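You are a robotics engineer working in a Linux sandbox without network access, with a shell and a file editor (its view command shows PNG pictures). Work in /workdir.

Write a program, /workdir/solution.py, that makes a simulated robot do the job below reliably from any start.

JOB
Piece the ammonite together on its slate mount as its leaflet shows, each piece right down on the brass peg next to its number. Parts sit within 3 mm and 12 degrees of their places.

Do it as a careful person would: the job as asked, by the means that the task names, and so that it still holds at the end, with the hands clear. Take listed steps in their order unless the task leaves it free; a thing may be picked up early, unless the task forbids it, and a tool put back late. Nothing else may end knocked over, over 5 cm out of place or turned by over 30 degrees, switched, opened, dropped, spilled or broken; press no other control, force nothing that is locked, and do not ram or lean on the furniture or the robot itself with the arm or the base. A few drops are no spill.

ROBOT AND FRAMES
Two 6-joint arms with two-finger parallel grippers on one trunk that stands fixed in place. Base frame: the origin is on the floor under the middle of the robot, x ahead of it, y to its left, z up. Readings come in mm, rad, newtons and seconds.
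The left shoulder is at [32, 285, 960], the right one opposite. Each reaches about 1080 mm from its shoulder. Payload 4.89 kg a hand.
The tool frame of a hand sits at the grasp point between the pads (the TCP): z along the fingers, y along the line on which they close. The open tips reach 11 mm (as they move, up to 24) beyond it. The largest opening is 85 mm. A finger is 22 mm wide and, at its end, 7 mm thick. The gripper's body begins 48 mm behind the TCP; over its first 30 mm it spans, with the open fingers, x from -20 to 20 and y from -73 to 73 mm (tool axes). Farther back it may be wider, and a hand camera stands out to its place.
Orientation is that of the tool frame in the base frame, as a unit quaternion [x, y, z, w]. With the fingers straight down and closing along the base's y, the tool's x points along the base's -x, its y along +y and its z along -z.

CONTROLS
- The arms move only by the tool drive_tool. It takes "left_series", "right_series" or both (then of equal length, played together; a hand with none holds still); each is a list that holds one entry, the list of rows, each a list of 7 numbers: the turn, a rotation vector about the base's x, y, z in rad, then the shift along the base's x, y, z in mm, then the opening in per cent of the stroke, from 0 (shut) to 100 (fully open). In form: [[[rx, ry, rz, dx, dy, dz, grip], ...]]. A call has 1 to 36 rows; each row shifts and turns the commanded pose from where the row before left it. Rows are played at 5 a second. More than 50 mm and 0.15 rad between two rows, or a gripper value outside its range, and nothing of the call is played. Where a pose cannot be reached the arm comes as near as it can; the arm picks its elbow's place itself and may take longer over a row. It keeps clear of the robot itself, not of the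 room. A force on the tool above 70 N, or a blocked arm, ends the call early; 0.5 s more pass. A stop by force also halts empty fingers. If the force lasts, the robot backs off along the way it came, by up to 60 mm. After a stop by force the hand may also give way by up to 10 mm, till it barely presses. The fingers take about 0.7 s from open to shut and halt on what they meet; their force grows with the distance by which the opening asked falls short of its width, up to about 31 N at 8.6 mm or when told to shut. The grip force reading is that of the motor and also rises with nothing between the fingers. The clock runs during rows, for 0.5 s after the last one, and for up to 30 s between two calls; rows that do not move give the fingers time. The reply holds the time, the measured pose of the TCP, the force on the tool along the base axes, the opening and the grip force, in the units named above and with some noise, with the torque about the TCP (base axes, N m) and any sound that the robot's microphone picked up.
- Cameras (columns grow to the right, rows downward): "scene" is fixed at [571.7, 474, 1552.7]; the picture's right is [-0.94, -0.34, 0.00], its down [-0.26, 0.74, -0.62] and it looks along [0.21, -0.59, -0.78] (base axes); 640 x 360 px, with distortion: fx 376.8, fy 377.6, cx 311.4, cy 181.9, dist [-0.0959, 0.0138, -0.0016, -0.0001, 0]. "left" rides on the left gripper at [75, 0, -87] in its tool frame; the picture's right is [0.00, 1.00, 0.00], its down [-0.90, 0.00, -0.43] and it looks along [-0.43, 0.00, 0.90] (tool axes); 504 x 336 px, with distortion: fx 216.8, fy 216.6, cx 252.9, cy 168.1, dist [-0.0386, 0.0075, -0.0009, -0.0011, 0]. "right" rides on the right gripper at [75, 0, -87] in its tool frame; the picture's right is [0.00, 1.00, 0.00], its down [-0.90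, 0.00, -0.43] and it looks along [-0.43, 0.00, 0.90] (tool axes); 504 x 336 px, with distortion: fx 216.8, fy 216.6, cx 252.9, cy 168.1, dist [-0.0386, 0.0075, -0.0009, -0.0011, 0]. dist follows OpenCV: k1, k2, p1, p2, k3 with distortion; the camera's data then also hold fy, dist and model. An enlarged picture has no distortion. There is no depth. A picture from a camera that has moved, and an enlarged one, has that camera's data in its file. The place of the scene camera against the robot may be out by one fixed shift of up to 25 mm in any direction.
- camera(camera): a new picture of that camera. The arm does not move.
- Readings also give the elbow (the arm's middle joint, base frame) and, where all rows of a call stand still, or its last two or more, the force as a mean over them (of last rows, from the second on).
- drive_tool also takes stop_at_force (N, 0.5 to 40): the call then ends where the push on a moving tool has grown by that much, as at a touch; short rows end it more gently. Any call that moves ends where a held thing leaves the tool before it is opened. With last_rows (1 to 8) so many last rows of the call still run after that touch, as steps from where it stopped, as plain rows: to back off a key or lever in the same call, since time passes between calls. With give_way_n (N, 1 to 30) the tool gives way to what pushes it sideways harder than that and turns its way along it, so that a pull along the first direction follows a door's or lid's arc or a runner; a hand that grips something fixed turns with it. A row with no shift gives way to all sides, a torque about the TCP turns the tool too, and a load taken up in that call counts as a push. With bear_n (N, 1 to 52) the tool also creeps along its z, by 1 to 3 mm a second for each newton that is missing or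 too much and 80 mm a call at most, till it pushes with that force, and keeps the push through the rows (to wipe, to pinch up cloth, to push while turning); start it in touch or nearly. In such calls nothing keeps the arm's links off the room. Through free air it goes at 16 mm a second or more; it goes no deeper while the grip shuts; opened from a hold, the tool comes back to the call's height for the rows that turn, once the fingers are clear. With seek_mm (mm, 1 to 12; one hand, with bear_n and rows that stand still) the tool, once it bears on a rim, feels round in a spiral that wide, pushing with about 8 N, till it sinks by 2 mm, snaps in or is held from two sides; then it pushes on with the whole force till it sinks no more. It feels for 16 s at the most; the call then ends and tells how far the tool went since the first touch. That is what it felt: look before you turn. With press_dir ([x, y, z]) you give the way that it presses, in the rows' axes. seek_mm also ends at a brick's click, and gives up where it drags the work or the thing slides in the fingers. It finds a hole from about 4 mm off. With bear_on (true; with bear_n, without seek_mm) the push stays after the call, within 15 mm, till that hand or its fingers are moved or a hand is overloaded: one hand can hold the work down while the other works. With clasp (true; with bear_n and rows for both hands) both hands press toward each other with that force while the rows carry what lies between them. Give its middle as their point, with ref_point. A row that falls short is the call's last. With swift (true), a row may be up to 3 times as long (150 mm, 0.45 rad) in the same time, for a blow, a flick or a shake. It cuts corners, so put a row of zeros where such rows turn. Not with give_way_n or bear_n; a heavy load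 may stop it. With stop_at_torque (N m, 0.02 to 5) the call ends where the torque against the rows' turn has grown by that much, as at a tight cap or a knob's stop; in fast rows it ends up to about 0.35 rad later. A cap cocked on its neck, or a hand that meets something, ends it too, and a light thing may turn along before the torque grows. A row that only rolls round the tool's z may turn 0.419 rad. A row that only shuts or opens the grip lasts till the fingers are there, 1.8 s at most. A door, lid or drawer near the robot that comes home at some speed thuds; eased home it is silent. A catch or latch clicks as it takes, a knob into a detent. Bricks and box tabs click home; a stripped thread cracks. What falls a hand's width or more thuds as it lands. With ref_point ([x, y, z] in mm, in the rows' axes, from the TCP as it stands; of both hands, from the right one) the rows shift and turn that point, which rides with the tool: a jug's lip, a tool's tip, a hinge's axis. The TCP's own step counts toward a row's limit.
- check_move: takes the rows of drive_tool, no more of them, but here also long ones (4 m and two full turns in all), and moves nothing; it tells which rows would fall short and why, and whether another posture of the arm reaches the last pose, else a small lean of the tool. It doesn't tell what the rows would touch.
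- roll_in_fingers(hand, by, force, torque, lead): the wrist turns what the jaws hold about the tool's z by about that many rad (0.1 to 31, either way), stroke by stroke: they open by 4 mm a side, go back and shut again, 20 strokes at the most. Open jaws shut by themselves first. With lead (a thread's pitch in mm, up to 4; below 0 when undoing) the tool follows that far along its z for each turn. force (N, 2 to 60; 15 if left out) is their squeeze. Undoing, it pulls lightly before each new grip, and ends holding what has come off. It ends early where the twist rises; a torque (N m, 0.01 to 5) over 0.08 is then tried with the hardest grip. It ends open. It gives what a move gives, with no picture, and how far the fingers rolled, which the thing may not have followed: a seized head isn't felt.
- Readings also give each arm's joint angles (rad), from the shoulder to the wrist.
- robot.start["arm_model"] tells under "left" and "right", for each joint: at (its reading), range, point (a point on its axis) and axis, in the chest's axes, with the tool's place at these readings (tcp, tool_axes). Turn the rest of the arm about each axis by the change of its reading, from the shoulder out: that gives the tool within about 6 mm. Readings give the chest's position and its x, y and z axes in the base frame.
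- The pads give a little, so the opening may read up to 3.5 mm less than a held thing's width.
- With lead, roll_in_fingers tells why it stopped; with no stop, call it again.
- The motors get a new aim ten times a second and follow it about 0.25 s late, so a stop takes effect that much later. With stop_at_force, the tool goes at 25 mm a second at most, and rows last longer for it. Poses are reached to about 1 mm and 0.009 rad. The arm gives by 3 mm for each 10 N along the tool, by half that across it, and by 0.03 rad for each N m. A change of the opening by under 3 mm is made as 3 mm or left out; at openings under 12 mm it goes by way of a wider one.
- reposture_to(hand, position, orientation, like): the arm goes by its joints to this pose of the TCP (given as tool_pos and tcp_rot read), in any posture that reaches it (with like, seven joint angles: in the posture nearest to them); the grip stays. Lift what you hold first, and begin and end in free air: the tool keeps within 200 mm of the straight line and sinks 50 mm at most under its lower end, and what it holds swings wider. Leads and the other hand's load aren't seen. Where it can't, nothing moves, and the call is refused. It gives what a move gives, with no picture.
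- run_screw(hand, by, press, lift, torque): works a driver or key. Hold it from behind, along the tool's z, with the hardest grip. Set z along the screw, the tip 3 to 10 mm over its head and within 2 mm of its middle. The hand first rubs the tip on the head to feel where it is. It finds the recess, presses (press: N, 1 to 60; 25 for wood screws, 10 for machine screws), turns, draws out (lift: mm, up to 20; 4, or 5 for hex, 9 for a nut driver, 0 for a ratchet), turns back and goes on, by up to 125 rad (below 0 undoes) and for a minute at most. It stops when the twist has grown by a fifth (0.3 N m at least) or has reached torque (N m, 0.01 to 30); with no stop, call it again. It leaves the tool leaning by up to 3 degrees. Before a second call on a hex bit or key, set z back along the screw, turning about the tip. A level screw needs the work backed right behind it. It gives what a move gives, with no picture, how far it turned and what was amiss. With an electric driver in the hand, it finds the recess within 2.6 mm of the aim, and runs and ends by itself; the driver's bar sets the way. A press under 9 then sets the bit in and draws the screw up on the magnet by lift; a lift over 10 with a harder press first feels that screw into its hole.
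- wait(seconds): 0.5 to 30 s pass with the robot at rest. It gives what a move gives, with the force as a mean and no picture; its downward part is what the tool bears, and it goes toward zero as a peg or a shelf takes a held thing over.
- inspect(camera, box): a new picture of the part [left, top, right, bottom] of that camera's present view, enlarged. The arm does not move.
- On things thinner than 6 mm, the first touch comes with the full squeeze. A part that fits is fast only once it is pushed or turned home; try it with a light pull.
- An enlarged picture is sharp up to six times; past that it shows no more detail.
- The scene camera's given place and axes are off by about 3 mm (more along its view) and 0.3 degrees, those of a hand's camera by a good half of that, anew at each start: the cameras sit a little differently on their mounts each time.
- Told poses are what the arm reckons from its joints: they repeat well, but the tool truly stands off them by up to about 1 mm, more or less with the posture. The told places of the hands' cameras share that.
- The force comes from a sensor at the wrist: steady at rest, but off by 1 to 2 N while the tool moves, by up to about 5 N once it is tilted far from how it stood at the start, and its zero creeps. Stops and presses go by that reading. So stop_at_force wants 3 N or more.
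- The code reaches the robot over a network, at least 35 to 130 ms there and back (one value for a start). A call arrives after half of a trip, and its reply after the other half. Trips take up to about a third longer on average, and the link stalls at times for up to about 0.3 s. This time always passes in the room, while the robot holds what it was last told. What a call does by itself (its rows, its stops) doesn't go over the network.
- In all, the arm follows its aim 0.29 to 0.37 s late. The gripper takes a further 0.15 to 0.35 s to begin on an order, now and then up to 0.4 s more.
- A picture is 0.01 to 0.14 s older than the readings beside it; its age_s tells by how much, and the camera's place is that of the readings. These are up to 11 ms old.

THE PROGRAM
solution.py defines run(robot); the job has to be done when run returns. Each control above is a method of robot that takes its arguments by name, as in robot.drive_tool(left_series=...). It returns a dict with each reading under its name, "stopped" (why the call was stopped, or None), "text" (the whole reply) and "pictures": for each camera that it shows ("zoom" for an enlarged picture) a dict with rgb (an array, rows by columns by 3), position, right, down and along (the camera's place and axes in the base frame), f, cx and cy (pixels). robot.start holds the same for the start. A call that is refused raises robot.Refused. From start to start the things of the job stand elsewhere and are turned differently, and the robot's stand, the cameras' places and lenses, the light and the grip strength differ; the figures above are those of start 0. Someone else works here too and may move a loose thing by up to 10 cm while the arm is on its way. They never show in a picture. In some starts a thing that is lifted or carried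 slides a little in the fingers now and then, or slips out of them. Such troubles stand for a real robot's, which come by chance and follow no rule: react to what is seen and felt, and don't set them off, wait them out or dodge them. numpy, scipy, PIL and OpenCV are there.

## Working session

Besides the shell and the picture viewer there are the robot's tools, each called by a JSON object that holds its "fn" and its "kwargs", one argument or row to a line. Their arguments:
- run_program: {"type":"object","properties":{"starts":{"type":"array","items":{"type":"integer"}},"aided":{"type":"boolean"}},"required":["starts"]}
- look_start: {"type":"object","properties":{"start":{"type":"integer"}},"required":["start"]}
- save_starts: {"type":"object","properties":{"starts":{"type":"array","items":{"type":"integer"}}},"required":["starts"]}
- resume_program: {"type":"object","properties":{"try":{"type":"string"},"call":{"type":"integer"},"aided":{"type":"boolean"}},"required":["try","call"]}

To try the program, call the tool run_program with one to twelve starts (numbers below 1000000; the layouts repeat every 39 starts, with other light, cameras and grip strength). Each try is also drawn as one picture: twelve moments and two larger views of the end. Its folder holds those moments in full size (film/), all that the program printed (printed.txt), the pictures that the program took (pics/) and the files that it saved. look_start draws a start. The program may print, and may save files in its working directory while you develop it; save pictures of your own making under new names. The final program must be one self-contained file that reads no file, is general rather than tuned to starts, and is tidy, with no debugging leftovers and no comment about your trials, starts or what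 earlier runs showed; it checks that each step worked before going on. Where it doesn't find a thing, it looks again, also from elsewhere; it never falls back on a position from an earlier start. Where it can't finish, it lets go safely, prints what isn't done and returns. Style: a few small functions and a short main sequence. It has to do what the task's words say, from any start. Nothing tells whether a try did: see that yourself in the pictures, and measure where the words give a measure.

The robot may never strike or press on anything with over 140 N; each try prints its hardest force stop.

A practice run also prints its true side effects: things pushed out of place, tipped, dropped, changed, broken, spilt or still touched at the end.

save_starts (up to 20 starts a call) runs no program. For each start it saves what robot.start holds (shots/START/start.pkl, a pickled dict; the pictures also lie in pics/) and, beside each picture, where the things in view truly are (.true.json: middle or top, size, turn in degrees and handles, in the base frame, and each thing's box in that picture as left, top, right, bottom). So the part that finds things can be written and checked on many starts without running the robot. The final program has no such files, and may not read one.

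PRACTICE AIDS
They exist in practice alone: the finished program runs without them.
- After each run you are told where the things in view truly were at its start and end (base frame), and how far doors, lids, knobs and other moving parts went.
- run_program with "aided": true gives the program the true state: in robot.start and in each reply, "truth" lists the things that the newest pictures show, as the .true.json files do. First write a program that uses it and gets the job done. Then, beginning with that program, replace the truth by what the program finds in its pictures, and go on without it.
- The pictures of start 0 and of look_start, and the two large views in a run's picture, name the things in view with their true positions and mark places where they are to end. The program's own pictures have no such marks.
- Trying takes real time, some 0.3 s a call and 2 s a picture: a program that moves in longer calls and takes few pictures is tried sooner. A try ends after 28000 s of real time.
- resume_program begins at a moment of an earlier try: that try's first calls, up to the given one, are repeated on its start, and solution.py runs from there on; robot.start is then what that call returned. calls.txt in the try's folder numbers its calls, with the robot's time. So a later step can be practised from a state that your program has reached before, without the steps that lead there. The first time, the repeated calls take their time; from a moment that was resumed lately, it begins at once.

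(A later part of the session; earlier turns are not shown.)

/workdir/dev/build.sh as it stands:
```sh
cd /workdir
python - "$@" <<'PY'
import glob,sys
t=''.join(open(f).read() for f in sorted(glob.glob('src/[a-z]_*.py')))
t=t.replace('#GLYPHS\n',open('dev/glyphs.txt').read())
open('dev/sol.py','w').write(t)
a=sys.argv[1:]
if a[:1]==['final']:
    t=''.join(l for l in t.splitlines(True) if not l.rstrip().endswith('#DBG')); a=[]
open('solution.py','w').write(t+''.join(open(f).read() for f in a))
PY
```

```bash
cd /workdir; sed -n 420,900p solution.py | cut -c1-220
```

```text
            if legible > 0.85 and (edged > 0.4 or in_glare(view, number, piece)):
                fits.append((legible + edged / 2, number, piece))
    pieces, taken = {}, []
    for _, number, piece in sorted(fits, key=lambda fit: -fit[0]):
        pixel = view.project(carry(piece, [0, 0, height(number)]))
        if all(norm(pixel - other) > 12 * view.scale(piece[:3, 3]) for other in taken):
            taken.append(pixel)
            if np.abs(carry(inv(frame), piece[:3, 3])[:2]).max() < reach:
                pieces.setdefault(number, piece)
    return pieces


def measure_piece(arm, number, guess, by_end=True):
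    """The exact pose of a piece that is near the guess and near the camera, or None if it is not there."""
    view = arm.zoom(carry(guess, [0, 0, height(number) / 2]), 14 + height(number) / 2)
    piece = view and read_labels(view, guess, 14).get(number)
    if piece is None or not by_end:
        return piece
    end = int(carry(inv(piece), view.camera[:3, 3])[1] > 0)
    return track(view, piece_marks(number, end), piece, PIECE_SLACK, (1, 0.6, 0.4))[0]


# ---------------------------------------------------------------- finding a piece that has tipped over

def warmth(colours):
    return (colours[..., 0] - colours[..., 2]) / (colours.sum(-1) + 30)


def paint(image, view, points, value):
    """Fill the outline that a body with these points has in a view."""
    return cv2.fillConvexPoly(image, cv2.convexHull((view.project(points) * 8).astype(np.int32)), value, shift=3)


def stray_stone(view, slate_warmth, mount, bodies):
    """For each pixel, how much it speaks for a stray piece; nothing where a known body is in the way.

    The stone is warmer in colour than the slate, or very bright; the table is colder.
    """
    colours = cv2.medianBlur(view.rgb, 3)
    warm, light = warmth(colours), colours.sum(2) + 30
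    slab = carry(mount, np.vstack([SLATE_CORNERS, SLATE_CORNERS - [0, 0, SLATE_THICKNESS]]))
    neutral = paint(np.float32(0.5) * (light > 280), view, slab, -0.5)
    evidence = np.select([warm > slate_warmth + 0.015 + 15 / light,
                          (light > 560) & (warm > min(-0.02, slate_warmth - 0.04)),
                          warm < slate_warmth - 0.04], [1, 0.7, -1], neutral).astype(np.float32)
    for points in bodies:
        paint(evidence, view, points, 0)
    return evidence


def spot_stray(views, evidence, number, places):
    """Which of these places shows a piece-sized lump of stone in all views, and how clearly."""
    scores = []
    for view, image in zip(views, evidence):
        size = 0.35 * height(number) * view.scale(places.mean(0))
        lumps = cv2.GaussianBlur(image, (0, 0), size) - cv2.GaussianBlur(image.clip(0, 1), (0, 0), 4 * size)
        scores.append(map_coordinates(lumps, view.project(places).T[::-1], order=1))
    score = np.mean(scores, 0)
    return places[score.argmax()], score.max()


def fit_outline(views, evidence, number, centre):
    """The pose, turned any way, in which a piece covers the most stone and the least else."""
    centring = pose(-centre_of(number))
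    body = carry(centring, solid(number)[ConvexHull(solid(number)).vertices] * [1, 1, 0.97])

    def misfit(piece):
        masks = (paint(np.zeros(view.rgb.shape[:2], np.uint8), view, carry(piece, body), 1) for view in views)
        return -sum(cv2.mean(image, mask)[0] * cv2.countNonZero(mask) for image, mask in zip(evidence, masks))

    def polish(piece, steps, size):
        def moved(trial):
            return piece @ pose(trial[:3], trial[3:] * 2 / height(number))
        options = {"maxfev": steps, "initial_simplex": size * np.eye(7, 6)}
        return moved(minimize(lambda trial: misfit(moved(trial)), np.zeros(6), method="Nelder-Mead", options=options).x)

    found = []
    for seed in range(2):
        pieces = [pose(centre, turn) for turn in Rotation.random(1000, random_state=seed).as_rotvec()]
        for keep, steps, size in ((30, 70, 4), (8, 200, 2), (2, 300, 1)):
            pieces = [polish(piece, steps, size) for piece in sorted(pieces, key=misfit)[:keep]]
        found = sorted(found + pieces, key=misfit)
        centre = found[0][:3, 3]
    return found[0] @ centring


# ---------------------------------------------------------------- the arms

DOWN = pose(turn=(0, np.pi, 0))
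CAMERA_DOWN = pose(turn=polar(np.pi, np.pi / 4))
STROKE = 85
FULL_STRETCH = 808
FULL_ROLL = np.radians(168)
WRIST_CLEARANCE = 85

Posture = namedtuple("Posture", "stretch roll yaw wrist_level")


class Setback(Exception):
    """A step did not work."""


class GivingUp(Exception):
    """The job cannot be finished."""


class Arm:
    """One arm with its hand and its camera."""

    def __init__(self, robot, side):
        self.robot, self.side = robot, side
        self.sign = 1 if side == "left" else -1
        self.root = np.add(robot.start["chest position"], robot.start["arm_model"][side]["point"][0])
        self.opening = STROKE
        self.read(robot.start)
        self.finder = View(robot.start["pictures"][side])
        self.mounting = inv(self.tool) @ self.finder.told
        self.correction = np.eye(4)
        self.slate_warmth = 0
        self.slate_level = None

    def read(self, reply):
        turn = Rotation.from_quat(reply[f"{self.side}_tcp_rot"]).as_rotvec()
        self.tool = pose(reply[f"{self.side}_tool_pos"], turn)
        self.width = reply[f"{self.side}_grip_width"]
        self.holding = reply[f"{self.side}_grasp_force"] > 8 and self.width > max(10, self.opening + 1)
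        self.stopped = reply.get("stopped")

    def posture(self, tool):
        """For a pose: the arm's stretch, its last joint's roll, the hand's unwrapped yaw and the wrist's height."""
        wrist = tool[:3, 3] - 242 * tool[:3, 2] - self.root
        swing = heading(wrist) + self.sign * np.arcsin(134 / max(np.hypot(*wrist[:2]), 134))
        sideways = polar(1, swing + np.pi / 2)
        link = np.cross(tool[:3, 2], sideways)
        link /= norm(link)
        roll = np.arctan2(np.cross(link, tool[:3, 0]) @ tool[:3, 2], -link @ tool[:3, 0])
        yaw = heading(-(pose(turn=-lean_of(tool, -1)) @ tool)[:3, 0])
        joint = wrist - 100 * link - sideways * (wrist @ sideways)
        return Posture(norm(joint), roll, swing + roll + wrap(yaw - swing - roll), self.root[2] + joint[2])

    def reaches(self, tool):
        stretch, roll, _, level = self.posture(tool)
        return stretch < FULL_STRETCH and abs(roll) < FULL_ROLL and level > self.slate_level + WRIST_CLEARANCE

    def path(self, start, goal, step):
        """Poses on the straight way to goal; the wrist takes the way round that its joint allows."""
        ends = np.array([[*tool[:3, 3], *lean_of(tool, -1), self.posture(tool).yaw] for tool in (start, goal)])
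        way = ends[1] - ends[0]
        count = int(max(norm(way[:3]) / step, (norm(way[3:6]) + abs(way[6])) / 0.14)) + 1
        return [pose(stop[:3], stop[3:6]) @ spin(stop[6]) @ DOWN for stop in np.linspace(*ends, count + 1)]

    def drive(self, rows, **options):
        """Play rows of turn and shift; False if the robot stopped them."""
        rows = [[*map(float, row), 100 * self.opening / STROKE] for row in rows]
        for first in range(0, len(rows), 36):
            self.read(self.robot.drive_tool(**{f"{self.side}_series": [rows[first:first + 36]]}, **options))
            if self.stopped:
                return False
        return True

    def follow(self, path, **options):
        rows = [[*turn_of(b @ inv(a)), *(b - a)[:3, 3]] for a, b in zip([self.tool] + path[1:], path[1:])]
        return self.drive(rows + [np.zeros(6)] * 2, **options)

    def slide(self, goal, step=40, **options):
        """Go straight towards goal; False if the robot stopped on the way."""
        return self.follow(self.path(self.tool, goal, step), **options)

    def confirm(self, goal):
        if self.stopped or apart(goal, self.tool)[0] > 5:
            raise Setback(f"the {self.side} hand did not get where it was sent: {self.stopped}")

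    def go(self, goal, step=40, **options):
        if self.slide(goal, step, **options) and apart(goal, self.tool)[0] > 3:
            self.slide(goal, step, **options)
        self.confirm(goal)

    def grip(self, opening):
        self.opening = float(np.clip(opening, 0, STROKE))
        self.drive(np.zeros((3, 6)))

    def gaze(self, target, yaw, tilt, distance):
        """Pose from which the camera looks at target, tilted towards yaw, or the nearest one in reach."""
        camera = pose(target) @ spin(yaw) @ pose(turn=(0, -tilt, 0)) @ CAMERA_DOWN @ pose((0, 0, -distance))
        tool = camera @ inv(self.mounting)
        while self.posture(tool).stretch > FULL_STRETCH - 15:
            tool = pose(polar(-5, heading(tool[:3, 3] - self.root))) @ tool
        return tool

    def settle(self, goal):
        """Creep onto goal; the joints do not follow the smallest steps at once."""
        for _ in range(5):
            way, turn = (goal - self.tool)[:3, 3], turn_of(goal @ inv(self.tool))
            if norm(way * [1, 1, 0.4]) < 0.45 and norm(turn) < 0.015:
                return
            self.drive([[*turn * (norm(turn) > 0.01), *way * (1 if norm(way) > 1.5 else 0.6)], np.zeros(6)])

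    def zoom(self, point, reach):
        """Enlarged picture of what lies within reach of a point, or None if that is out of view."""
        self.finder.camera = self.tool @ self.mounting @ self.correction
        pixel, size = self.finder.project(point), np.array(self.finder.rgb.shape[1::-1])
        if (pixel < 10).any() or (pixel > size - 10).any():
            return None
        half = size * np.clip(reach * self.finder.scale(point) / size[1], 1 / 12, 1 / 2)
        pixel = np.clip(pixel, half, size - half)
        box = [int(edge) for edge in (*(pixel - half), *(pixel + half))]
        view = View(self.robot.inspect(camera=self.side, box=box)["pictures"]["zoom"], self.correction)
        self.tool = view.told @ inv(self.mounting)
        return view

    def park(self):
        self.slide(raised(self.tool, max(0, min(60, self.root[2] - self.tool[2, 3]))))
        self.slide(pose(self.root + [430, 0, 60]) @ DOWN)


# ---------------------------------------------------------------- grasps

Grasp = namedtuple("Grasp", "cost tool width early", defaults=[0])
HAND_MARGIN = 3.5
TIGHT_MARGIN = 1
SPIRAL_PITCH = np.arctan(np.log(2) / (2 * np.pi))
BY_ENDS = spin(-SPIRAL_PITCH)
BY_WALLS = spin(np.pi / 2 - SPIRAL_PITCH)
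BY_FACES = pose(turn=(np.pi / 2, 0, 0))


def fingertip(opening):
    """How far the fingers reach beyond the tool's origin."""
    return np.interp(opening, [21, 38, 56, 70, 85], [23.7, 22.5, 19.6, 16, 10.6])


def fingers(opening):
    """Points on each of the two fingers, in the tool's frame."""
    finger = np.vstack([block(np.linspace(-11, 11, 7), (0, 3.5, 7), (0, -4, -9, -17)),
                        block((-10, 0, 10), (0, 9, 17), (-18, -28, -38)),
                        block((-18, 0, 18), (0, 15, 30), (-42, -55))]) + [0, opening / 2, fingertip(opening)]
    return finger, finger * [1, -1, 1]


@lru_cache(None)
def hand_points(opening):
    """Points on the fingers, the gripper's body and the camera."""
    return np.vstack([*fingers(opening), block((-22, 22), np.linspace(-73, 73, 11), (-48, -78)),
                      block((-45, 45), (-45, 0, 45), (-100, -150)), block((55, 75, 97), (-20, 0, 20), (-75, -110))])


@lru_cache(None)
def stance(side, pitch, cant):
    """The hand turned to either side, leaning by so many degrees along its pads and across them."""
    return spin(side * np.pi) @ DOWN @ pose(turn=(0, np.radians(pitch), 0)) @ pose(turn=(np.radians(cant), 0, 0))


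def grasp(number, tips, cost):
    """The grasp that has the ends of the fingers at about this pose in a piece's frame."""
    local = carry(inv(tips), solid(number))
    held = local[(np.abs(local[:, 0]) < 11) & (local[:, 2] < 0), 1]
    width = np.ptp(held)
    return Grasp(cost, tips @ pose((0, held.min() + width / 2, -fingertip(width))), round(width))


@lru_cache(None)
def seating_grasps(number):
    """Grasps by the inner and the outer wall, which leave a piece's two ends free; best first.

    The fingers slip off the upper half of a piece. Where the inner whorl is in the way of a lower grasp,
    the piece is let go early: on its peg, but this many mm short of the slate.
    """
    found = []
    for side, pitch, cant, share in product((0, 1), range(-15, 46, 5), range(-12, 13, 4), np.arange(0.4, 0.65, 0.03)):
        level = share + np.abs(np.sin(np.radians([pitch, cant]))) @ [-5, whorl(middle(number)) / 8] / height(number)
        cost = abs(pitch) / 10 + max(0, -pitch) / 10 + abs(cant) / 4 + max(0, level - 0.4) * 8 + max(0, level - 0.5) * 25
        if level < 0.57:
            hold = grasp(number, raised(BY_WALLS @ stance(side, pitch, cant), share * height(number)), cost)
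            found += [hold._replace(cost=cost + early ** 2 / 10, early=early) for early in (0, 2, 3, 4)]
    return sorted(found, key=lambda hold: hold.cost)


def fetching_grasps(number, piece):
    """Grasps from above on a piece that may lie any way up; best first.

    A piece is a wedge: a blunt one squirts out of fingers that take its ends from the narrow side.
    """
    size, corner = height(number), solid(number)[np.argsort(solid(number)[:, 1])[[0, -1]], 0].mean()
    axes = [(0, raised(BY_WALLS, 0.42 * size)), (2, raised(BY_WALLS, 0.55 * size)), (1, raised(BY_FACES, size / 2))]
    if CUTS[number] - CUTS[number - 1] < np.radians(40) or piece[2, 0] > -0.6:
        axes += [(1.5, pose((corner - 2, 0, 0.35 * size)) @ BY_ENDS), (4, raised(BY_ENDS, 0.35 * size)),
                 (2.5, pose((corner - 2, 0, 0.1 * size)) @ BY_ENDS)]
    found = []
    for (cost, axis), side, pitch, cant in product(axes, (0, 1), range(0, 360, 10), (-10, 0, 10)):
        tips = axis @ stance(side, pitch, cant)
        lean = np.degrees(norm(lean_of(piece @ tips, -1)))
        for shift, depth in product((-7, 0, 7), (0, 3, 7)) if lean < 55 else ():
            off_centre = abs(carry(inv(tips), centre_of(number))[0] - shift)
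            found.append(grasp(number, tips @ pose((shift, 0, depth)),
                               cost + lean / 10 + abs(cant) / 5 + off_centre / 10 + (7 - depth) / 7))
    return sorted(found, key=lambda hold: hold.cost)


def resting_poses(number):
    """The ways in which a piece can lie on the table: upright, on either end, and on its outer wall."""
    half = (CUTS[number] - CUTS[number - 1]) / 2
    ups = [(0, 0, 1), (np.sin(half), np.cos(half), 0), (np.sin(half), -np.cos(half), 0), (-0.98, 0.14, -0.11)]
    turns = [pose(turn=Rotation.align_vectors([(0, 0, 1)], [up])[0].as_rotvec()) @ pose(-centre_of(number)) for up in ups]
    return [raised(turn, -carry(turn, solid(number))[:, 2].min()) for turn in turns]


def parting(number, hold, rest):
    """The pose in which to let a piece go so that it settles into a resting pose, or None.

    Where the hand would meet the table, the piece is let go a little tilted or a little above it.
    """
    lean = lean_of(rest @ hold.tool, -1)
    for tilt in (0, 0.2, 0.4):
        piece = pose(turn=-lean * tilt / max(norm(lean), 0.4)) @ rest
        lowest = carry(piece, solid(number))[:, 2].min()
        hand = carry(piece @ hold.tool, hand_points(hold.width + 16))[:, 2].min() - HAND_MARGIN - 0.1
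        if lowest - hand < 4 and norm(lean) - tilt < 1:
            return raised(piece, -min(lowest, hand))
    return None


# ---------------------------------------------------------------- planning

CLEAR_HEIGHT = 65
RELEASE_GAP = 5
CARRY_MARGIN = 7
ENTRY = pose((10, 10, 0))
HANDOVER = (680, 0)


def standing_off(tool, number):
    """The pose, straight back from a grasp, in which the open hand is just clear of the piece."""
    return backed(tool, 0.7 * height(number) + 8)


class Transfer:
    """Ways of carrying a piece level from one pose to another; grip is the tool's pose in its frame."""

    def __init__(self, arm, grip, start, goal):
        self.arm, self.ends = arm, np.array([start[:2, 3], goal[:2, 3]])
        self.level = max(start[2, 3], goal[2, 3])
        self.swing = arm.posture(goal @ grip).yaw - arm.posture(start @ grip).yaw
        self.tilt = turn_of(spin(-self.swing) @ goal @ inv(start))
        self.hand = pose(-start[:3, 3]) @ start @ grip

    def tool(self, x, y, share):
        """The tool's pose when the piece is at x, y and has done this share of its turn."""
        return pose((x, y, self.level), (0, 0, self.swing * share)) @ pose(turn=self.tilt * share) @ self.hand

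    def paths(self, route):
        """The tool's poses along a route, with the piece turned on the way, or at one of the corners."""
        done = np.cumsum(norm(np.diff(route, axis=0, prepend=route[:1]), axis=1) + 1e-3)
        plans = [np.c_[route, done / done[-1]]]
        plans += [np.c_[np.insert(route, i, route[i], 0), np.arange(len(route) + 1) > i] for i in range(len(route))]
        for keys in plans:
            counts = np.abs(np.diff(keys, axis=0)) @ [1 / 28, 1 / 28, (abs(self.swing) + norm(self.tilt)) / 0.13]
            steps = [np.linspace(a, b, int(count) + 2)[1:] for a, b, count in zip(keys, keys[1:], counts)]
            yield [self.tool(*key) for key in np.vstack([[*route[0], 0], *steps])]

    def out_of_reach(self, tools):
        return sum(not self.arm.reaches(raised(tool, 20)) for tool in tools)

    def is_straight(self):
        return not self.out_of_reach(next(self.paths(self.ends))[1:])

    def corners(self, places):
        """Those of the places that are not far out of the way and where the piece can be turned; nearest first."""
        detours = [norm(self.ends - place, axis=1).sum() - norm(np.diff(self.ends, axis=0)) for place in places]
        return [place for detour, place in sorted(zip(detours, places))
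                if detour < 300 and not self.out_of_reach(self.tool(*place, share) for share in np.linspace(0, 1, 5))]


class Scene:
    """What is known: the mount's pose, the poses of the loose pieces, which of these were found by their
    outline alone (unread), where the lost ones were last, and which are fitted."""

    def __init__(self):
        self.mount = None
        self.loose = {}
        self.unread = set()
        self.lost = {}
        self.fitted = set()
        self.failed_grasps = []
        self.margin = HAND_MARGIN
        self.table = np.empty((0, 2), np.float32)

    def missing(self):
        return [number for number in NUMBERS if number not in self.fitted]

    def lose(self, number, piece):
        self.lost[number] = piece[:3, 3]
        self.loose.pop(number, None)
        self.fitted.discard(number)

    def note(self, pieces):
        """Take in pieces whose labels were read, if they stand upright and touch nothing."""
        for (number, piece), (other, known) in product(pieces.items(), list(self.loose.items())):
            if other != number and apart(piece, known)[0] < 15:
                self.lose(other, known)
        for number, piece in pieces.items():
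            if (number not in self.fitted and norm(lean_of(piece)) < 0.12
                    and abs((piece - self.ground(piece[:3, 3]))[2, 3]) < 5
                    and not self.blocked(carry(raised(piece, 7), solid(number)), 1, number)):
                self.loose[number] = piece
                self.unread.discard(number)
                self.add_table(piece[None, :3, 3])

    def marks(self):
        return printed_marks(max(self.fitted, default=0))

    def on_table(self, place):
        return pose((place[0], place[1], self.mount[2, 3] - SLATE_THICKNESS))

    def on_slate(self, place, margin=0):
        return over_slate(carry(inv(self.mount), [[place[0], place[1], self.mount[2, 3]]]), margin)[0]

    def ground(self, place):
        return raised(self.on_table(place), SLATE_THICKNESS * self.on_slate(place))

    def aloft(self, tool):
        """A pose, raised if need be until the whole hand is above everything on the table."""
        return raised(tool, max(0, self.mount[2, 3] + CLEAR_HEIGHT - carry(tool, hand_points(40))[:, 2].min()))

    def add_table(self, points):
        """Things were seen standing at these points, so the table reaches that far."""
        self.table = cv2.convexHull(np.vstack([self.table, points[:, :2]], dtype=np.float32))[:, 0]

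    def table_grid(self, step):
        grid = product(*map(np.arange, self.table.min(0), self.table.max(0), (step, step)))
        return [place for place in grid if cv2.pointPolygonTest(self.table, tuple(map(float, place)), True) > -10]

    def bodies(self, spare):
        """Points of each thing on the slate and of each loose piece but the spared one."""
        fixed = [CORE] + [carry(seat(number), solid(number) if number in self.fitted else PEG) for number in NUMBERS]
        return ([carry(self.mount, points) for points in fixed]
                + [carry(piece, solid(number)) for number, piece in self.loose.items() if number != spare])

    def blocked(self, points, margin, spare=None):
        """Whether any of the points comes within margin of anything but the spared piece."""
        local = carry(inv(self.mount), points)
        low = local[local[:, 2] < PEG_HEIGHT + margin]
        return ((low[:, 2] < margin - SLATE_THICKNESS * ~over_slate(low, margin)).any()
                or any((np.abs(carry(inv(seat(number)), low)[:, :2]) < PEG.max(0)[:2] + margin).all(1).any()
                       for number in NUMBERS if len(low))
                or in_shell(local, CUTS[0] - 2 * np.pi, CUTS[0], margin, flatten=0.62)
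                or any(in_shell(local, CUTS[number - 1], CUTS[number], margin) for number in self.fitted)
                or any(in_shell(carry(seat(number) @ inv(piece), points), CUTS[number - 1], CUTS[number], margin)
                       for number, piece in self.loose.items()
                       if number != spare and norm(points - piece[:3, 3], axis=1).min() < 65))

    def opening_for(self, arm, number, hold, piece):
        """The opening with which an arm can come down on a loose piece, or 0 if it cannot."""
        tool = piece @ hold.tool
        if any(np.less(apart(tool, failed), (10, 0.3)).all() for failed in self.failed_grasps):
            return 0
        if arm.reaches(tool) and arm.reaches(raised(tool, 30)) and arm.reaches(self.aloft(standing_off(tool, number))):
            for opening in (min(hold.width + gap, STROKE) for gap in (16, 12, 8)):
                if not self.blocked(carry(tool, hand_points(opening)), self.margin, number):
                    return opening
        return 0

    def can_seat(self, arm, number, hold):
        place = self.mount @ seat(number)
        tool = raised(place, hold.early) @ hold.tool
        return (arm.reaches(tool) and arm.reaches(raised(place @ ENTRY, 25) @ hold.tool)
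                and not self.blocked(carry(tool, hand_points(hold.width + RELEASE_GAP)), 0.2, number))

    def free_places(self, number, near):
        """Level places where a piece can be set down, clear of the other things; nearest first, the slate last."""
        size = norm(solid(number)[:, :2], axis=1).max()
        ring = polar((size + 8) * np.array([[0], [0.5], [1]]), np.arange(16) * np.pi / 8, 9).reshape(-1, 3)
        places = [self.ground(place) for place in self.table_grid(20)
                  if self.on_slate(place, -0.8 * size) == self.on_slate(place)]
        return sorted((place for place in places if not self.blocked(carry(place, ring), 8, number)),
                      key=lambda place: (self.on_slate(place[:3, 3]), norm((place - near)[:2, 3])))

    def stops(self, arm, number, hold, rest, places):
        """Poses in which an arm can set down a piece that it holds in this way; least turned first."""
        rest = parting(number, hold, rest)
        if rest is not None:
            yaw = heading((self.loose[number] @ inv(rest))[:3, 0])
```

```bash
cd /workdir; sed -n 900,1400p solution.py | cut -c1-220
```

```text
            yaw = heading((self.loose[number] @ inv(rest))[:3, 0])
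            for place, turn in product(places, np.radians(sorted(range(-180, 180, 30), key=abs))):
                stop = place @ spin(yaw + turn) @ rest
                if (self.opening_for(arm, number, hold, stop) > hold.width + 10
                        and Transfer(arm, hold.tool, self.loose[number], stop).is_straight()):
                    yield stop

    def plan(self, arms, number):
        """The arm, the grasp, and where on the table the piece has to go first, if it does."""
        piece = self.loose[number]
        seating = ((arm, hold) for hold in seating_grasps(number) for arm in arms if self.can_seat(arm, number, hold))
        seating = list(islice(seating, 150))
        seating = [(arm, hold) for arm, hold in seating if hold.cost < seating[0][1].cost + 1.6]
        for arm, hold in () if number in self.unread else seating:
            if self.opening_for(arm, number, hold, piece):
                return arm, hold, None

        def ready(stop):
            """Whether the piece can be taken from here to its peg, even if it ends up a little off."""
            return any(all(self.opening_for(arm, number, hold, pose(polar(8, 0)) @ stop @ spin(slip)) for slip in (-0.2, 0.2))
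                       for arm, hold in seating[:4])

        fetching = ((arm, hold) for hold in fetching_grasps(number, piece) for arm in arms
                    if self.opening_for(arm, number, hold, piece))
        best, places = list(islice(fetching, 6)), self.free_places(number, piece)
        for arm, hold in best:
            for stop in filter(ready, self.stops(arm, number, hold, resting_poses(number)[0], places)):
                return arm, hold, stop
        return self.any_stop(number, [*best, *fetching], pose((*HANDOVER, 0)))

    def any_stop(self, number, holds, near):
        """An arm and grasp out of holds, and a free place for the piece: upright, or else on another side."""
        piece, places = self.loose[number], self.free_places(number, near)
        upright, *sides = resting_poses(number)
        sides.sort(key=lambda rest: rest[2, :3] @ piece[2, :3] > 0.9)
        for rest, (arm, hold) in product([upright, *sides], holds):
            for stop in self.stops(arm, number, hold, rest, places[:10] + places[10::15]):
                return arm, hold, stop
        self.lose(number, piece)
        self.failed_grasps.clear()
        self.margin = TIGHT_MARGIN
        raise Setback(f"no way to move piece {number}")

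    def route(self, number, corners):
        """The way from the first corner to the last that keeps over level ground, where a piece would land upright."""
        cell, origin = 4, self.table.min(0) - 250
        slate = carry(self.mount, block(*map(np.arange, SLATE_CORNERS[0, :2], SLATE_CORNERS[2, :2], (2, 2)), [0]))
        points = np.vstack([slate, *self.bodies(number)])
        ground = np.full(((np.ptp(self.table, axis=0) + 500) // cell).astype(int), self.mount[2, 3] - SLATE_THICKNESS)
        np.maximum.at(ground, tuple(((points[:, :2] - origin) // cell).astype(int).T), points[:, 2])
        footprint = cv2.getStructuringElement(cv2.MORPH_ELLIPSE, (2 * round(height(number) / cell) + 1,) * 2)
        toll = 1 + cv2.morphologyEx(ground, cv2.MORPH_GRADIENT, footprint)
        samples = np.linspace(corners[:, None], corners[None], 80, dtype=np.float32)
        tolls = toll[tuple(np.moveaxis(((samples - origin) // cell).astype(int), -1, 0))].mean(0)
        costs = tolls * norm(corners[:, None] - corners, axis=2) + 30
        following = dijkstra(costs, indices=len(corners) - 1, return_predecessors=True)[1]
        way = [0]
        while following[way[-1]] >= 0:
            way.append(following[way[-1]])
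        return corners[way]

    def flight(self, arm, number, grip, goal):
        """The tool's poses for carrying a piece to over goal, as low as the things on the way allow."""
        transfer = Transfer(arm, grip, arm.tool @ inv(grip), goal)
        (first, last), corners = transfer.ends, transfer.corners(self.table_grid(30))
        routes = [self.route(number, np.array([first, *corners, last])), [first, last], [first, *corners[:1], last]]
        path = min((tools for route in routes for tools in transfer.paths(np.array(route))), key=transfer.out_of_reach)
        load = np.vstack([carry(inv(grip), solid(number)[::2]), hand_points(round(arm.width))])
        lift = 12
        for tool in path:
            while self.blocked(carry(raised(tool, lift), load), CARRY_MARGIN, number):
                lift += 3
        return [raised(tool, lift) for tool in path]


# ---------------------------------------------------------------- looking round

AHEAD = np.array([830.0, 0, 760])
TILE = 150
MOUNT_SLACK = (10, 10, 0.05, 0.001, 0.001, 0.1)
SEATED = (2.5, np.radians(10))


class Lookout:
    """Keeps the scene up to date with the hands' cameras. Only one arm is over the table at a time."""

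    def __init__(self, robot):
        self.arms = [Arm(robot, side) for side in ("left", "right")]
        self.scene = Scene()

    def use(self, arm):
        if arm is not self.arm:
            self.arm.park()
        self.arm = arm

    def use_arm_for(self, point):
        """Change arms if a point is too far on the other one's side."""
        if point[1] * self.arm.sign < -120 and not self.arm.holding:
            self.use(self.arms[int(point[1] < 0)])

    def look(self, target, yaw, tilt, distance, reach):
        """Enlarged picture of what is within reach of a target, or None if the arm cannot get it in view."""
        tool = self.arm.gaze(target, yaw, tilt, distance)
        if not self.arm.slide(tool if self.scene.mount is None else self.scene.aloft(tool)):
            raise Setback(f"the {self.arm.side} arm was stopped: {self.arm.stopped}")
        return self.arm.zoom(target, reach)

    def find_mount(self):
        """Look for the mount from several places until its printed lines match."""
        around = AHEAD if self.scene.mount is None else self.scene.mount[:3, 3]
        marks = self.scene.marks()
        for centre in around + [[0, 0, 0], [-80, 130, 0], [-80, -130, 0], [100, 0, 0]]:
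            self.use_arm_for(centre)
            view = self.look(centre + [40, 0, 0], 0, 0.45, 300, 300)
            for rise in (0, -20, 20, -40, 40) if view else ():
                guess = spot_mount(view, centre + [0, 0, rise], marks)
                mount, found = track(view, marks, guess, (10, 10, 10, 0.01, 0.01, 0.1), (5, 3, 2, 1))
                if sum(found) > 0.4 * sum(len(stretches) for stretches, _, _ in marks):
                    self.scene.mount = mount
                    return
        raise Setback("the mount was not found")

    def calibrate_camera(self):
        """Learn how the hand's camera sits by looking at the bare mount from five sides; False if it has gone."""
        arm, marks, target = self.arm, printed_marks(0), carry(self.scene.mount, [0, -15, 0])
        views, mounts = [], []
        for yaw, tilt in np.radians([(-80, 40), (-40, 10), (0, 45), (40, 10), (80, 40)]):
            view = self.look(target, heading(target - arm.root) + yaw, tilt, 210, 110)
            mount, (lines, _) = track(view, marks, self.scene.mount, (9, 9, 9, 0.03, 0.03, 0.1), (7, 4, 2.5, 1.5, 1, 0.6))
            if lines < 0.4 * len(marks[0][0]):
                return False
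            views.append(view)
            mounts.append(mount)
        arm.correction, self.scene.mount = calibrate(views, mounts)
        arm.slate_level = self.scene.mount[2, 3]
        slate = carry(self.scene.mount, polar(np.arange(40, 90, 5)[:, None], np.arange(60) * np.pi / 30))
        arm.slate_warmth = np.nanmedian([warmth(view.colours(view.project(slate))) for view in views])
        return True

    def check_mount(self, point, reach):
        """Measure the mount anew round a point."""
        guess = pose((*self.scene.mount[:2, 3], self.arm.slate_level), (0, 0, heading(self.scene.mount[:3, 0])))
        for view in filter(None, (self.arm.zoom(point, size) for size in (reach, 2 * reach))):
            mount, found = track(view, self.scene.marks(), guess, MOUNT_SLACK, (3, 2, 1, 0.6))
            if sum(found) >= 40:
                self.scene.mount = mount
                return
        self.arm.go(self.scene.aloft(raised(self.arm.tool, 50)))
        self.find_mount()
        raise Setback("the mount was not where it had been")

    def search(self, numbers, tiles, yaw=0.0):
        """Read the labels on one tile after another; True once these pieces are known."""
        for tile in tiles:
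            target = tile[:3, 3] + [0, 0, 28]
            self.use_arm_for(target)
            view = self.look(target, yaw, 0.3 + max(0, target[0] - 850) / 900, 290, 95)
            self.scene.note(read_labels(view, tile, 88) if view else {})
            if all(number in self.scene.loose for number in numbers):
                return True
        return False

    def survey(self):
        """Find the mount, calibrate both cameras on it, and find the pieces round it."""
        for arm in self.arms:
            arm.park()
        self.find_mount()
        for arm in self.arms:
            self.use(arm)
            if not self.calibrate_camera():
                self.find_mount()
                if not self.calibrate_camera():
                    raise Setback("the mount could not be measured")
        self.scene.add_table(carry(self.scene.mount, SLATE_CORNERS))
        steps = [(x * (-1) ** row, y) for row, y in enumerate(np.arange(-2.5, 3)) for x in np.arange(-1.5, 2)]
        tiles = self.scene.mount[:2, 3] + TILE * np.array(steps)
        self.search(NUMBERS, map(self.scene.on_table, [*tiles, *tiles[::-1] + [-50, 50]]))

    def circle(self, number, centre, reach):
        """Pictures of a spot from all round, and what in them speaks for a stray piece."""
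        self.use_arm_for(centre)
        arm, views, evidence = self.arm, [], []
        arm.opening = STROKE
        for yaw, tilt in np.radians([(-120, 45), (-60, 50), (0, 50), (0, 10), (60, 50), (120, 45)]):
            view = self.look(centre, heading(centre - arm.root) + yaw, tilt, 230, reach)
            if view:
                bodies = self.scene.bodies(number) + [carry(arm.tool, finger) for finger in fingers(STROKE)]
                views.append(view)
                evidence.append(stray_stone(view, arm.slate_warmth, self.scene.mount, bodies))
        return views, evidence

    def search_outline(self, number, near):
        """Look for a piece that may have tipped over or lie against something; True if it is found."""
        centre, score = self.scene.on_table(near)[:3, 3] + [0, 0, 25], 0
        for reach, spread in ((130, 110), (60, 20)):
            views, evidence = self.circle(number, centre, reach)
            across, floor = np.arange(-spread, spread + 1, 3), self.scene.on_table(near)[2, 3]
            places = block(centre[0] + across, centre[1] + across, floor + np.arange(7, 50, 3))
            centre, score = spot_stray(views, evidence, number, places) if len(views) > 3 else (centre, 0)
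            if score < 0.2:
                return False
        if not self.search([number], [self.scene.ground(centre)]):
            self.scene.loose[number] = fit_outline(views, evidence, number, centre)
            self.scene.unread.add(number)
        return True

    def find_piece(self, number):
        """Search ever farther from where a piece was last, and from another side if that fails."""
        centre = self.scene.mount[:3, 3]
        near = self.scene.lost.get(number, centre)
        places = near[:2] + TILE * np.array(sorted(product(range(-3, 4), range(-6, 7)), key=norm))
        places = places[(np.abs(places - centre[:2]) < [340, 560]).all(1)]
        if not (self.search([number], [self.scene.ground(near), *map(self.scene.on_table, places[:9])])
                or self.search_outline(number, near)
                or self.search([number], map(self.scene.on_table, places + 40), yaw=0.5)
                or any(self.search_outline(number, place) for place in places[1:9])):
            raise GivingUp(f"piece {number} was not found")

    def is_seated(self, number):
        place = self.scene.mount @ seat(number)
        piece = measure_piece(self.arm, number, place, by_end=False)
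        return piece is not None and np.less(apart(piece, place), SEATED).all()

    def take_stock(self):
        """Look over the mount, from more than one side if need be, and see which pieces sit on their pegs."""
        scene = self.scene
        unseen = scene.fitted | (set(scene.missing()[:1]) - set(scene.loose))
        centre = scene.mount[:3, 3]
        self.use_arm_for(centre)
        self.arm.opening = STROKE
        for yaw in heading(centre - self.arm.root) + np.array([2.1, -2.1, 0]):
            self.look(centre + polar(45, yaw), yaw, 0.3, 250, 125)
            self.check_mount(centre, 125)
            seated = set(filter(self.is_seated, unseen))
            scene.fitted |= seated
            unseen = unseen - seated
            if not unseen:
                break
        for number in unseen & scene.fitted:
            scene.lose(number, scene.mount @ seat(number))


# ---------------------------------------------------------------- the job

SQUEEZE = 7
BESIDE = pose((1, 2, 0))
MOST_STEPS = 36


class Job(Lookout):
    """Moves the pieces. While one is handled, grip is the tool's pose in the frame of that piece."""

    grip = None

    def held_pose(self):
        return self.arm.tool @ inv(self.grip)

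    def sight(self, number, hold, exactly):
        """On the way down to a piece, see that it is still where it was and that the grasp still fits."""
        arm, scene = self.arm, self.scene
        expected = scene.loose[number]
        scene.lose(number, expected)
        view = arm.zoom(expected[:3, 3] + [0, 0, 25], 80)
        scene.note(read_labels(view, scene.ground(expected[:3, 3]), 85) if view else {})
        piece = scene.loose.get(number)
        if piece is None or apart(piece, expected)[0] > 8 or not scene.opening_for(arm, number, hold, piece):
            return False
        if exactly:
            arm.go(standing_off(piece @ hold.tool, number), stop_at_force=8)
            exact = measure_piece(arm, number, piece)
            if exact is None or apart(exact, piece)[0] > 4:
                arm.go(scene.aloft(arm.tool))
                return False
            scene.loose[number] = exact
        return True

    def approach(self, number):
        """Bring an open hand over a piece; returns the grasp, and where the piece has to go first if it does."""
        scene = self.scene
        for _ in range(5):
            just_found = number not in scene.loose
            if just_found:
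                self.find_piece(number)
            arm, hold, stop = scene.plan(self.arms, number)
            self.use(arm)
            arm.opening = scene.opening_for(arm, number, hold, scene.loose[number])
            arm.go(scene.aloft(standing_off(scene.loose[number] @ hold.tool, number)))
            if (just_found and stop is not None) or self.sight(number, hold, exactly=stop is None):
                return hold, stop
        raise Setback(f"piece {number} could not be approached")

    def pick(self, number, hold):
        arm, piece = self.arm, self.scene.loose[number]
        tool = piece @ hold.tool
        self.grip = hold.tool
        if apart(arm.tool, standing_off(tool, number))[0] > 5:
            arm.go(standing_off(tool, number), stop_at_force=8)
        if arm.slide(tool, step=5, stop_at_force=6):
            arm.grip(hold.width - SQUEEZE)
        if not (arm.holding and abs(arm.width - hold.width) < 6 and arm.slide(raised(arm.tool, 6), step=3)):
            self.scene.failed_grasps.append(tool)
            self.release(number, piece, max(0, hold.width + 10 - arm.width))
            raise Setback(f"the fingers did not get hold of piece {number}")
        self.scene.margin = HAND_MARGIN

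    def check_grip(self, number):
        """Measure anew how a piece sits in the fingers; returns its pose."""
        piece = measure_piece(self.arm, number, self.held_pose()) if self.arm.holding else None
        if piece is None:
            raise Setback(f"piece {number} is not seen in the fingers")
        self.grip = inv(piece) @ self.arm.tool
        return piece

    def bring(self, number, goal):
        """Carry the held piece to over goal."""
        path = self.scene.flight(self.arm, number, self.grip, goal)
        self.arm.go(path[0], step=20)
        self.arm.follow(path)
        self.arm.confirm(path[-1])

    def release(self, number, piece, gap):
        """Open the fingers by gap and draw them back. The piece counts as lost until it has been seen again."""
        self.scene.lose(number, piece)
        self.grip = None
        self.arm.grip(self.arm.width + gap)
        self.arm.go(standing_off(self.arm.tool, number), step=8)

    def set_down(self, number, stop):
        self.bring(number, stop)
        self.arm.slide(raised(stop, 8) @ self.grip, step=5, stop_at_force=4)
        if not self.arm.stopped:
            self.arm.slide(raised(stop, -2.5) @ self.grip, step=2, stop_at_force=4)
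        self.release(number, self.held_pose(), 12)
        self.arm.go(self.scene.aloft(self.arm.tool))

    def line_up(self, number):
        """Hold the piece exactly over its peg; returns its place."""
        self.arm.go(raised(self.scene.mount @ seat(number) @ BESIDE, PEG_HEIGHT + 4) @ self.grip, step=5, stop_at_force=6)
        self.arm.settle(raised(self.scene.mount @ seat(number), PEG_HEIGHT + 3) @ self.grip)
        self.check_mount((self.scene.mount @ seat(number))[:3, 3], 70)
        self.check_grip(number)
        place = self.scene.mount @ seat(number)
        self.arm.settle(raised(place, PEG_HEIGHT + 1.5) @ self.grip)
        return place

    def lower_onto_peg(self, number, early):
        """Lower the held piece onto its peg, to this many mm short of the slate; True if it has gone on."""
        arm, place = self.arm, self.line_up(number)
        arm.slide(raised(place, early - 1.5) @ self.grip, step=2, stop_at_force=6)
        gap = (self.held_pose() - place)[2, 3]
        if gap > PEG_HEIGHT - 1.5:
            ran_out = arm.drive(np.zeros((3, 6)), bear_n=12, seek_mm=3, press_dir=[0, 0, -1])
            if ran_out:
                arm.settle(raised(place, max(early, (self.held_pose() - place)[2, 3])) @ self.grip)
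        elif gap > early + 1:
            arm.slide(raised(place, early - 2.5) @ self.grip, step=2, stop_at_force=10)
        offset = (inv(place) @ self.check_grip(number))[:3, 3]
        return offset[2] < PEG_HEIGHT - 1.8 and norm(offset[:2]) < 3

    def insert(self, number, early):
        self.check_grip(number)
        self.bring(number, self.scene.mount @ seat(number) @ ENTRY)
        self.check_grip(number)
        self.check_mount((self.scene.mount @ seat(number))[:3, 3], 70)
        if not any(self.lower_onto_peg(number, early) for _ in range(3)):
            raise Setback(f"piece {number} does not go onto its peg")
        self.release(number, self.held_pose(), RELEASE_GAP + 1)
        if not self.is_seated(number):
            raise Setback(f"piece {number} is not down on its peg")
        self.scene.fitted.add(number)
        self.arm.go(self.scene.aloft(self.arm.tool))

    def move(self, number):
        """Take a piece to its peg, or to a place from which it can be taken there."""
        hold, stop = self.approach(number)
        self.pick(number, hold)
        if stop is None:
            self.insert(number, hold.early)
        else:
            self.set_down(number, stop)

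    def let_go(self):
        """Lower what is still held until it rests on something, open the fingers and raise the hand clear."""
        arm = self.arm
        if arm.holding:
            arm.slide(raised(arm.tool, -150), step=4, stop_at_force=4)
        arm.grip(arm.width + RELEASE_GAP + 1)
        arm.slide(raised(backed(arm.tool, 25), 25), step=10)

    def recover(self, number):
        """Put down what is still held, and find out how things stand."""
        if self.grip is not None and self.arm.holding:
            self.scene.loose[number] = piece = self.held_pose()
            *_, stop = self.scene.any_stop(number, [(self.arm, Grasp(0, self.grip, round(self.arm.width)))], piece)
            self.set_down(number, stop)
        elif self.grip is not None:
            self.release(number, self.held_pose(), RELEASE_GAP + 1)
        self.arm.go(self.scene.aloft(self.arm.tool))
        self.take_stock()

    def assemble(self):
        """Fit the pieces in their order, take stock after each setback, and once more at the end."""
        steps, in_doubt = Counter(), False
        while in_doubt or self.scene.missing():
            number = min(self.scene.missing(), default=None)
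            steps[number] += 1
            if steps[number] > MOST_STEPS:
                raise GivingUp("too many setbacks")
            try:
                if in_doubt:
                    self.recover(number)
                    in_doubt = False
                else:
                    self.move(number)
                    in_doubt = not self.scene.missing()
            except Setback as setback:
                print(f"Setback: {setback}")
                in_doubt = True


def run(robot):
    job = Job(robot)
    try:
        job.survey()
        job.assemble()
        print("All pieces are on their pegs.")
    except (Setback, GivingUp, robot.Refused) as trouble:
        print(f"Not done ({trouble}); pieces not fitted: {job.scene.missing()}")
        job.let_go()
    job.arm.park()
```

```bash
cd /workdir; bash dev/build.sh dev/log.py; cat dev/log.py; cat dev/brief.sh
```

```text
import builtins
def print(*a):
    with open('log.txt','a') as f: builtins.print(*a,file=f)
    if str(a[0]).startswith(('All p','Not d','CLOCK')): builtins.print(*a)
for d in "$@"; do echo "== $d"; grep -E "survey|Setback|MOVED|stray|STRAY|SEEK|PUSH|array|Not d" $d/log.txt | sed 's/stopped in row//; s/; the commanded.*//; s/array//g; s/the .* hand did not get where it was sent//' | tr -s ' ' | cut -c1-110; done
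```

{"fn": "run_program", "kwargs": {
  "starts": [7,22],
  "aided": true
}}

```text
start 7: the program ran to its end; ended at 990 s after 568 calls; force stops 0; side effects: none; picture: runs/019_start7/film.png
truly, at the start (base frame, mm): slate mount middle [824.0, -20.0, 754.0], turned -95.0 degrees; ammonite piece middle [872.0, -188.0, 750.0], turned 156.0 degrees; ammonite piece middle [887.0, 297.0, 750.0], turned -145.0 degrees; ammonite piece middle [744.0, -290.0, 751.0], turned 65.0 degrees; ammonite piece middle [1030.0, 174.0, 751.0], turned -45.0 degrees; ammonite piece middle [749.0, 271.0, 752.0], turned 80.0 degrees; ammonite piece middle [991.0, -175.0, 753.0], turned 145.0 degrees; ammonite piece middle [972.0, -391.0, 754.0], turned -137.0 degrees; ammonite piece middle [812.0, 190.0, 754.0], turned -161.0 degrees; ammonite piece middle [835.0, -381.0, 755.0], turned 153.0 degrees; ammonite piece middle [890.0, 167.0, 756.0], turned -52.0 degrees; ammonite piece middle [758.0, -218.0, 757.0], turned -134.0 degrees; ammonite piece middle [821.0, 260.0, 758.0], turned -86.0 degrees; ammonite piece middle [891.0, -289.0, 759.0], turned 161.0 degrees; ammonite piece middle [733.0, 166.0, 760.0], turned 5.0 degrees
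truly, at the end (base frame, mm): slate mount middle [824.0, -20.0, 754.0], turned -95.0 degrees; ammonite piece middle [840.0, 15.0, 768.0], turned 89.0 degrees; ammonite piece middle [816.0, 9.0, 768.0], turned 137.0 degrees; ammonite piece middle [804.0, -14.0, 769.0], turned 179.0 degrees; ammonite piece middle [812.0, -40.0, 769.0], turned -135.0 degrees; ammonite piece middle [837.0, -55.0, 770.0], turned -94.0 degrees; ammonite piece middle [866.0, -49.0, 771.0], turned -53.0 degrees; ammonite piece middle [886.0, -25.0, 772.0], turned -15.0 degrees; ammonite piece middle [887.0, 7.0, 772.0], turned 22.0 degrees; ammonite piece middle [867.0, 34.0, 773.0], turned 58.0 degrees; ammonite piece middle [833.0, 47.0, 774.0], turned 94.0 degrees; ammonite piece middle [799.0, 36.0, 775.0], turned 126.0 degrees; ammonite piece middle [773.0, 8.0, 776.0], turned 161.0 degrees; ammonite piece middle [769.0, -31.0, 777.0], turned -168.0 degrees; ammonite piece middle [785.0, -69.0, 778.0], turned -135.0 degrees
All pieces are on their pegs.
CLOCK 990.1

start 22: the program ran to its end; ended at 944 s after 550 calls; force stops 0; side effects: none; picture: runs/019_start22/film.png
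truly, at the start (base frame, mm): slate mount middle [779.0, 14.0, 754.0], turned -91.0 degrees; ammonite piece middle [725.0, -148.0, 750.0], turned -143.0 degrees; ammonite piece middle [870.0, 333.0, 750.0], turned 174.0 degrees; ammonite piece middle [668.0, -309.0, 751.0], turned -3.0 degrees; ammonite piece middle [956.0, 152.0, 751.0], turned 36.0 degrees; ammonite piece middle [675.0, 364.0, 752.0], turned 80.0 degrees; ammonite piece middle [904.0, -203.0, 753.0], turned -131.0 degrees; ammonite piece middle [936.0, -304.0, 754.0], turned 97.0 degrees; ammonite piece middle [630.0, 162.0, 754.0], turned 10.0 degrees; ammonite piece middle [746.0, -237.0, 755.0], turned -4.0 degrees; ammonite piece middle [846.0, 243.0, 756.0], turned -74.0 degrees; ammonite piece middle [643.0, -213.0, 757.0], turned -60.0 degrees; ammonite piece middle [779.0, 317.0, 758.0], turned -110.0 degrees; ammonite piece middle [982.0, -187.0, 759.0], turned 150.0 degrees; ammonite piece middle [650.0, 232.0, 760.0], turned -169.0 degrees
truly, at the end (base frame, mm): slate mount middle [779.0, 14.0, 754.0], turned -91.0 degrees; ammonite piece middle [792.0, 51.0, 768.0], turned 90.0 degrees; ammonite piece middle [769.0, 43.0, 768.0], turned 138.0 degrees; ammonite piece middle [759.0, 19.0, 769.0], turned -176.0 degrees; ammonite piece middle [768.0, -7.0, 769.0], turned -132.0 degrees; ammonite piece middle [795.0, -19.0, 770.0], turned -90.0 degrees; ammonite piece middle [823.0, -12.0, 771.0], turned -50.0 degrees; ammonite piece middle [841.0, 13.0, 772.0], turned -11.0 degrees; ammonite piece middle [839.0, 45.0, 772.0], turned 26.0 degrees; ammonite piece middle [818.0, 71.0, 773.0], turned 63.0 degrees; ammonite piece middle [784.0, 82.0, 774.0], turned 98.0 degrees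; ammonite piece middle [749.0, 69.0, 775.0], turned 132.0 degrees; ammonite piece middle [726.0, 39.0, 776.0], turned 165.0 degrees; ammonite piece middle [724.0, 0.0, 777.0], turned -164.0 degrees; ammonite piece middle [743.0, -37.0, 778.0], turned -130.0 degrees
All pieces are on their pegs.
CLOCK 943.6
```

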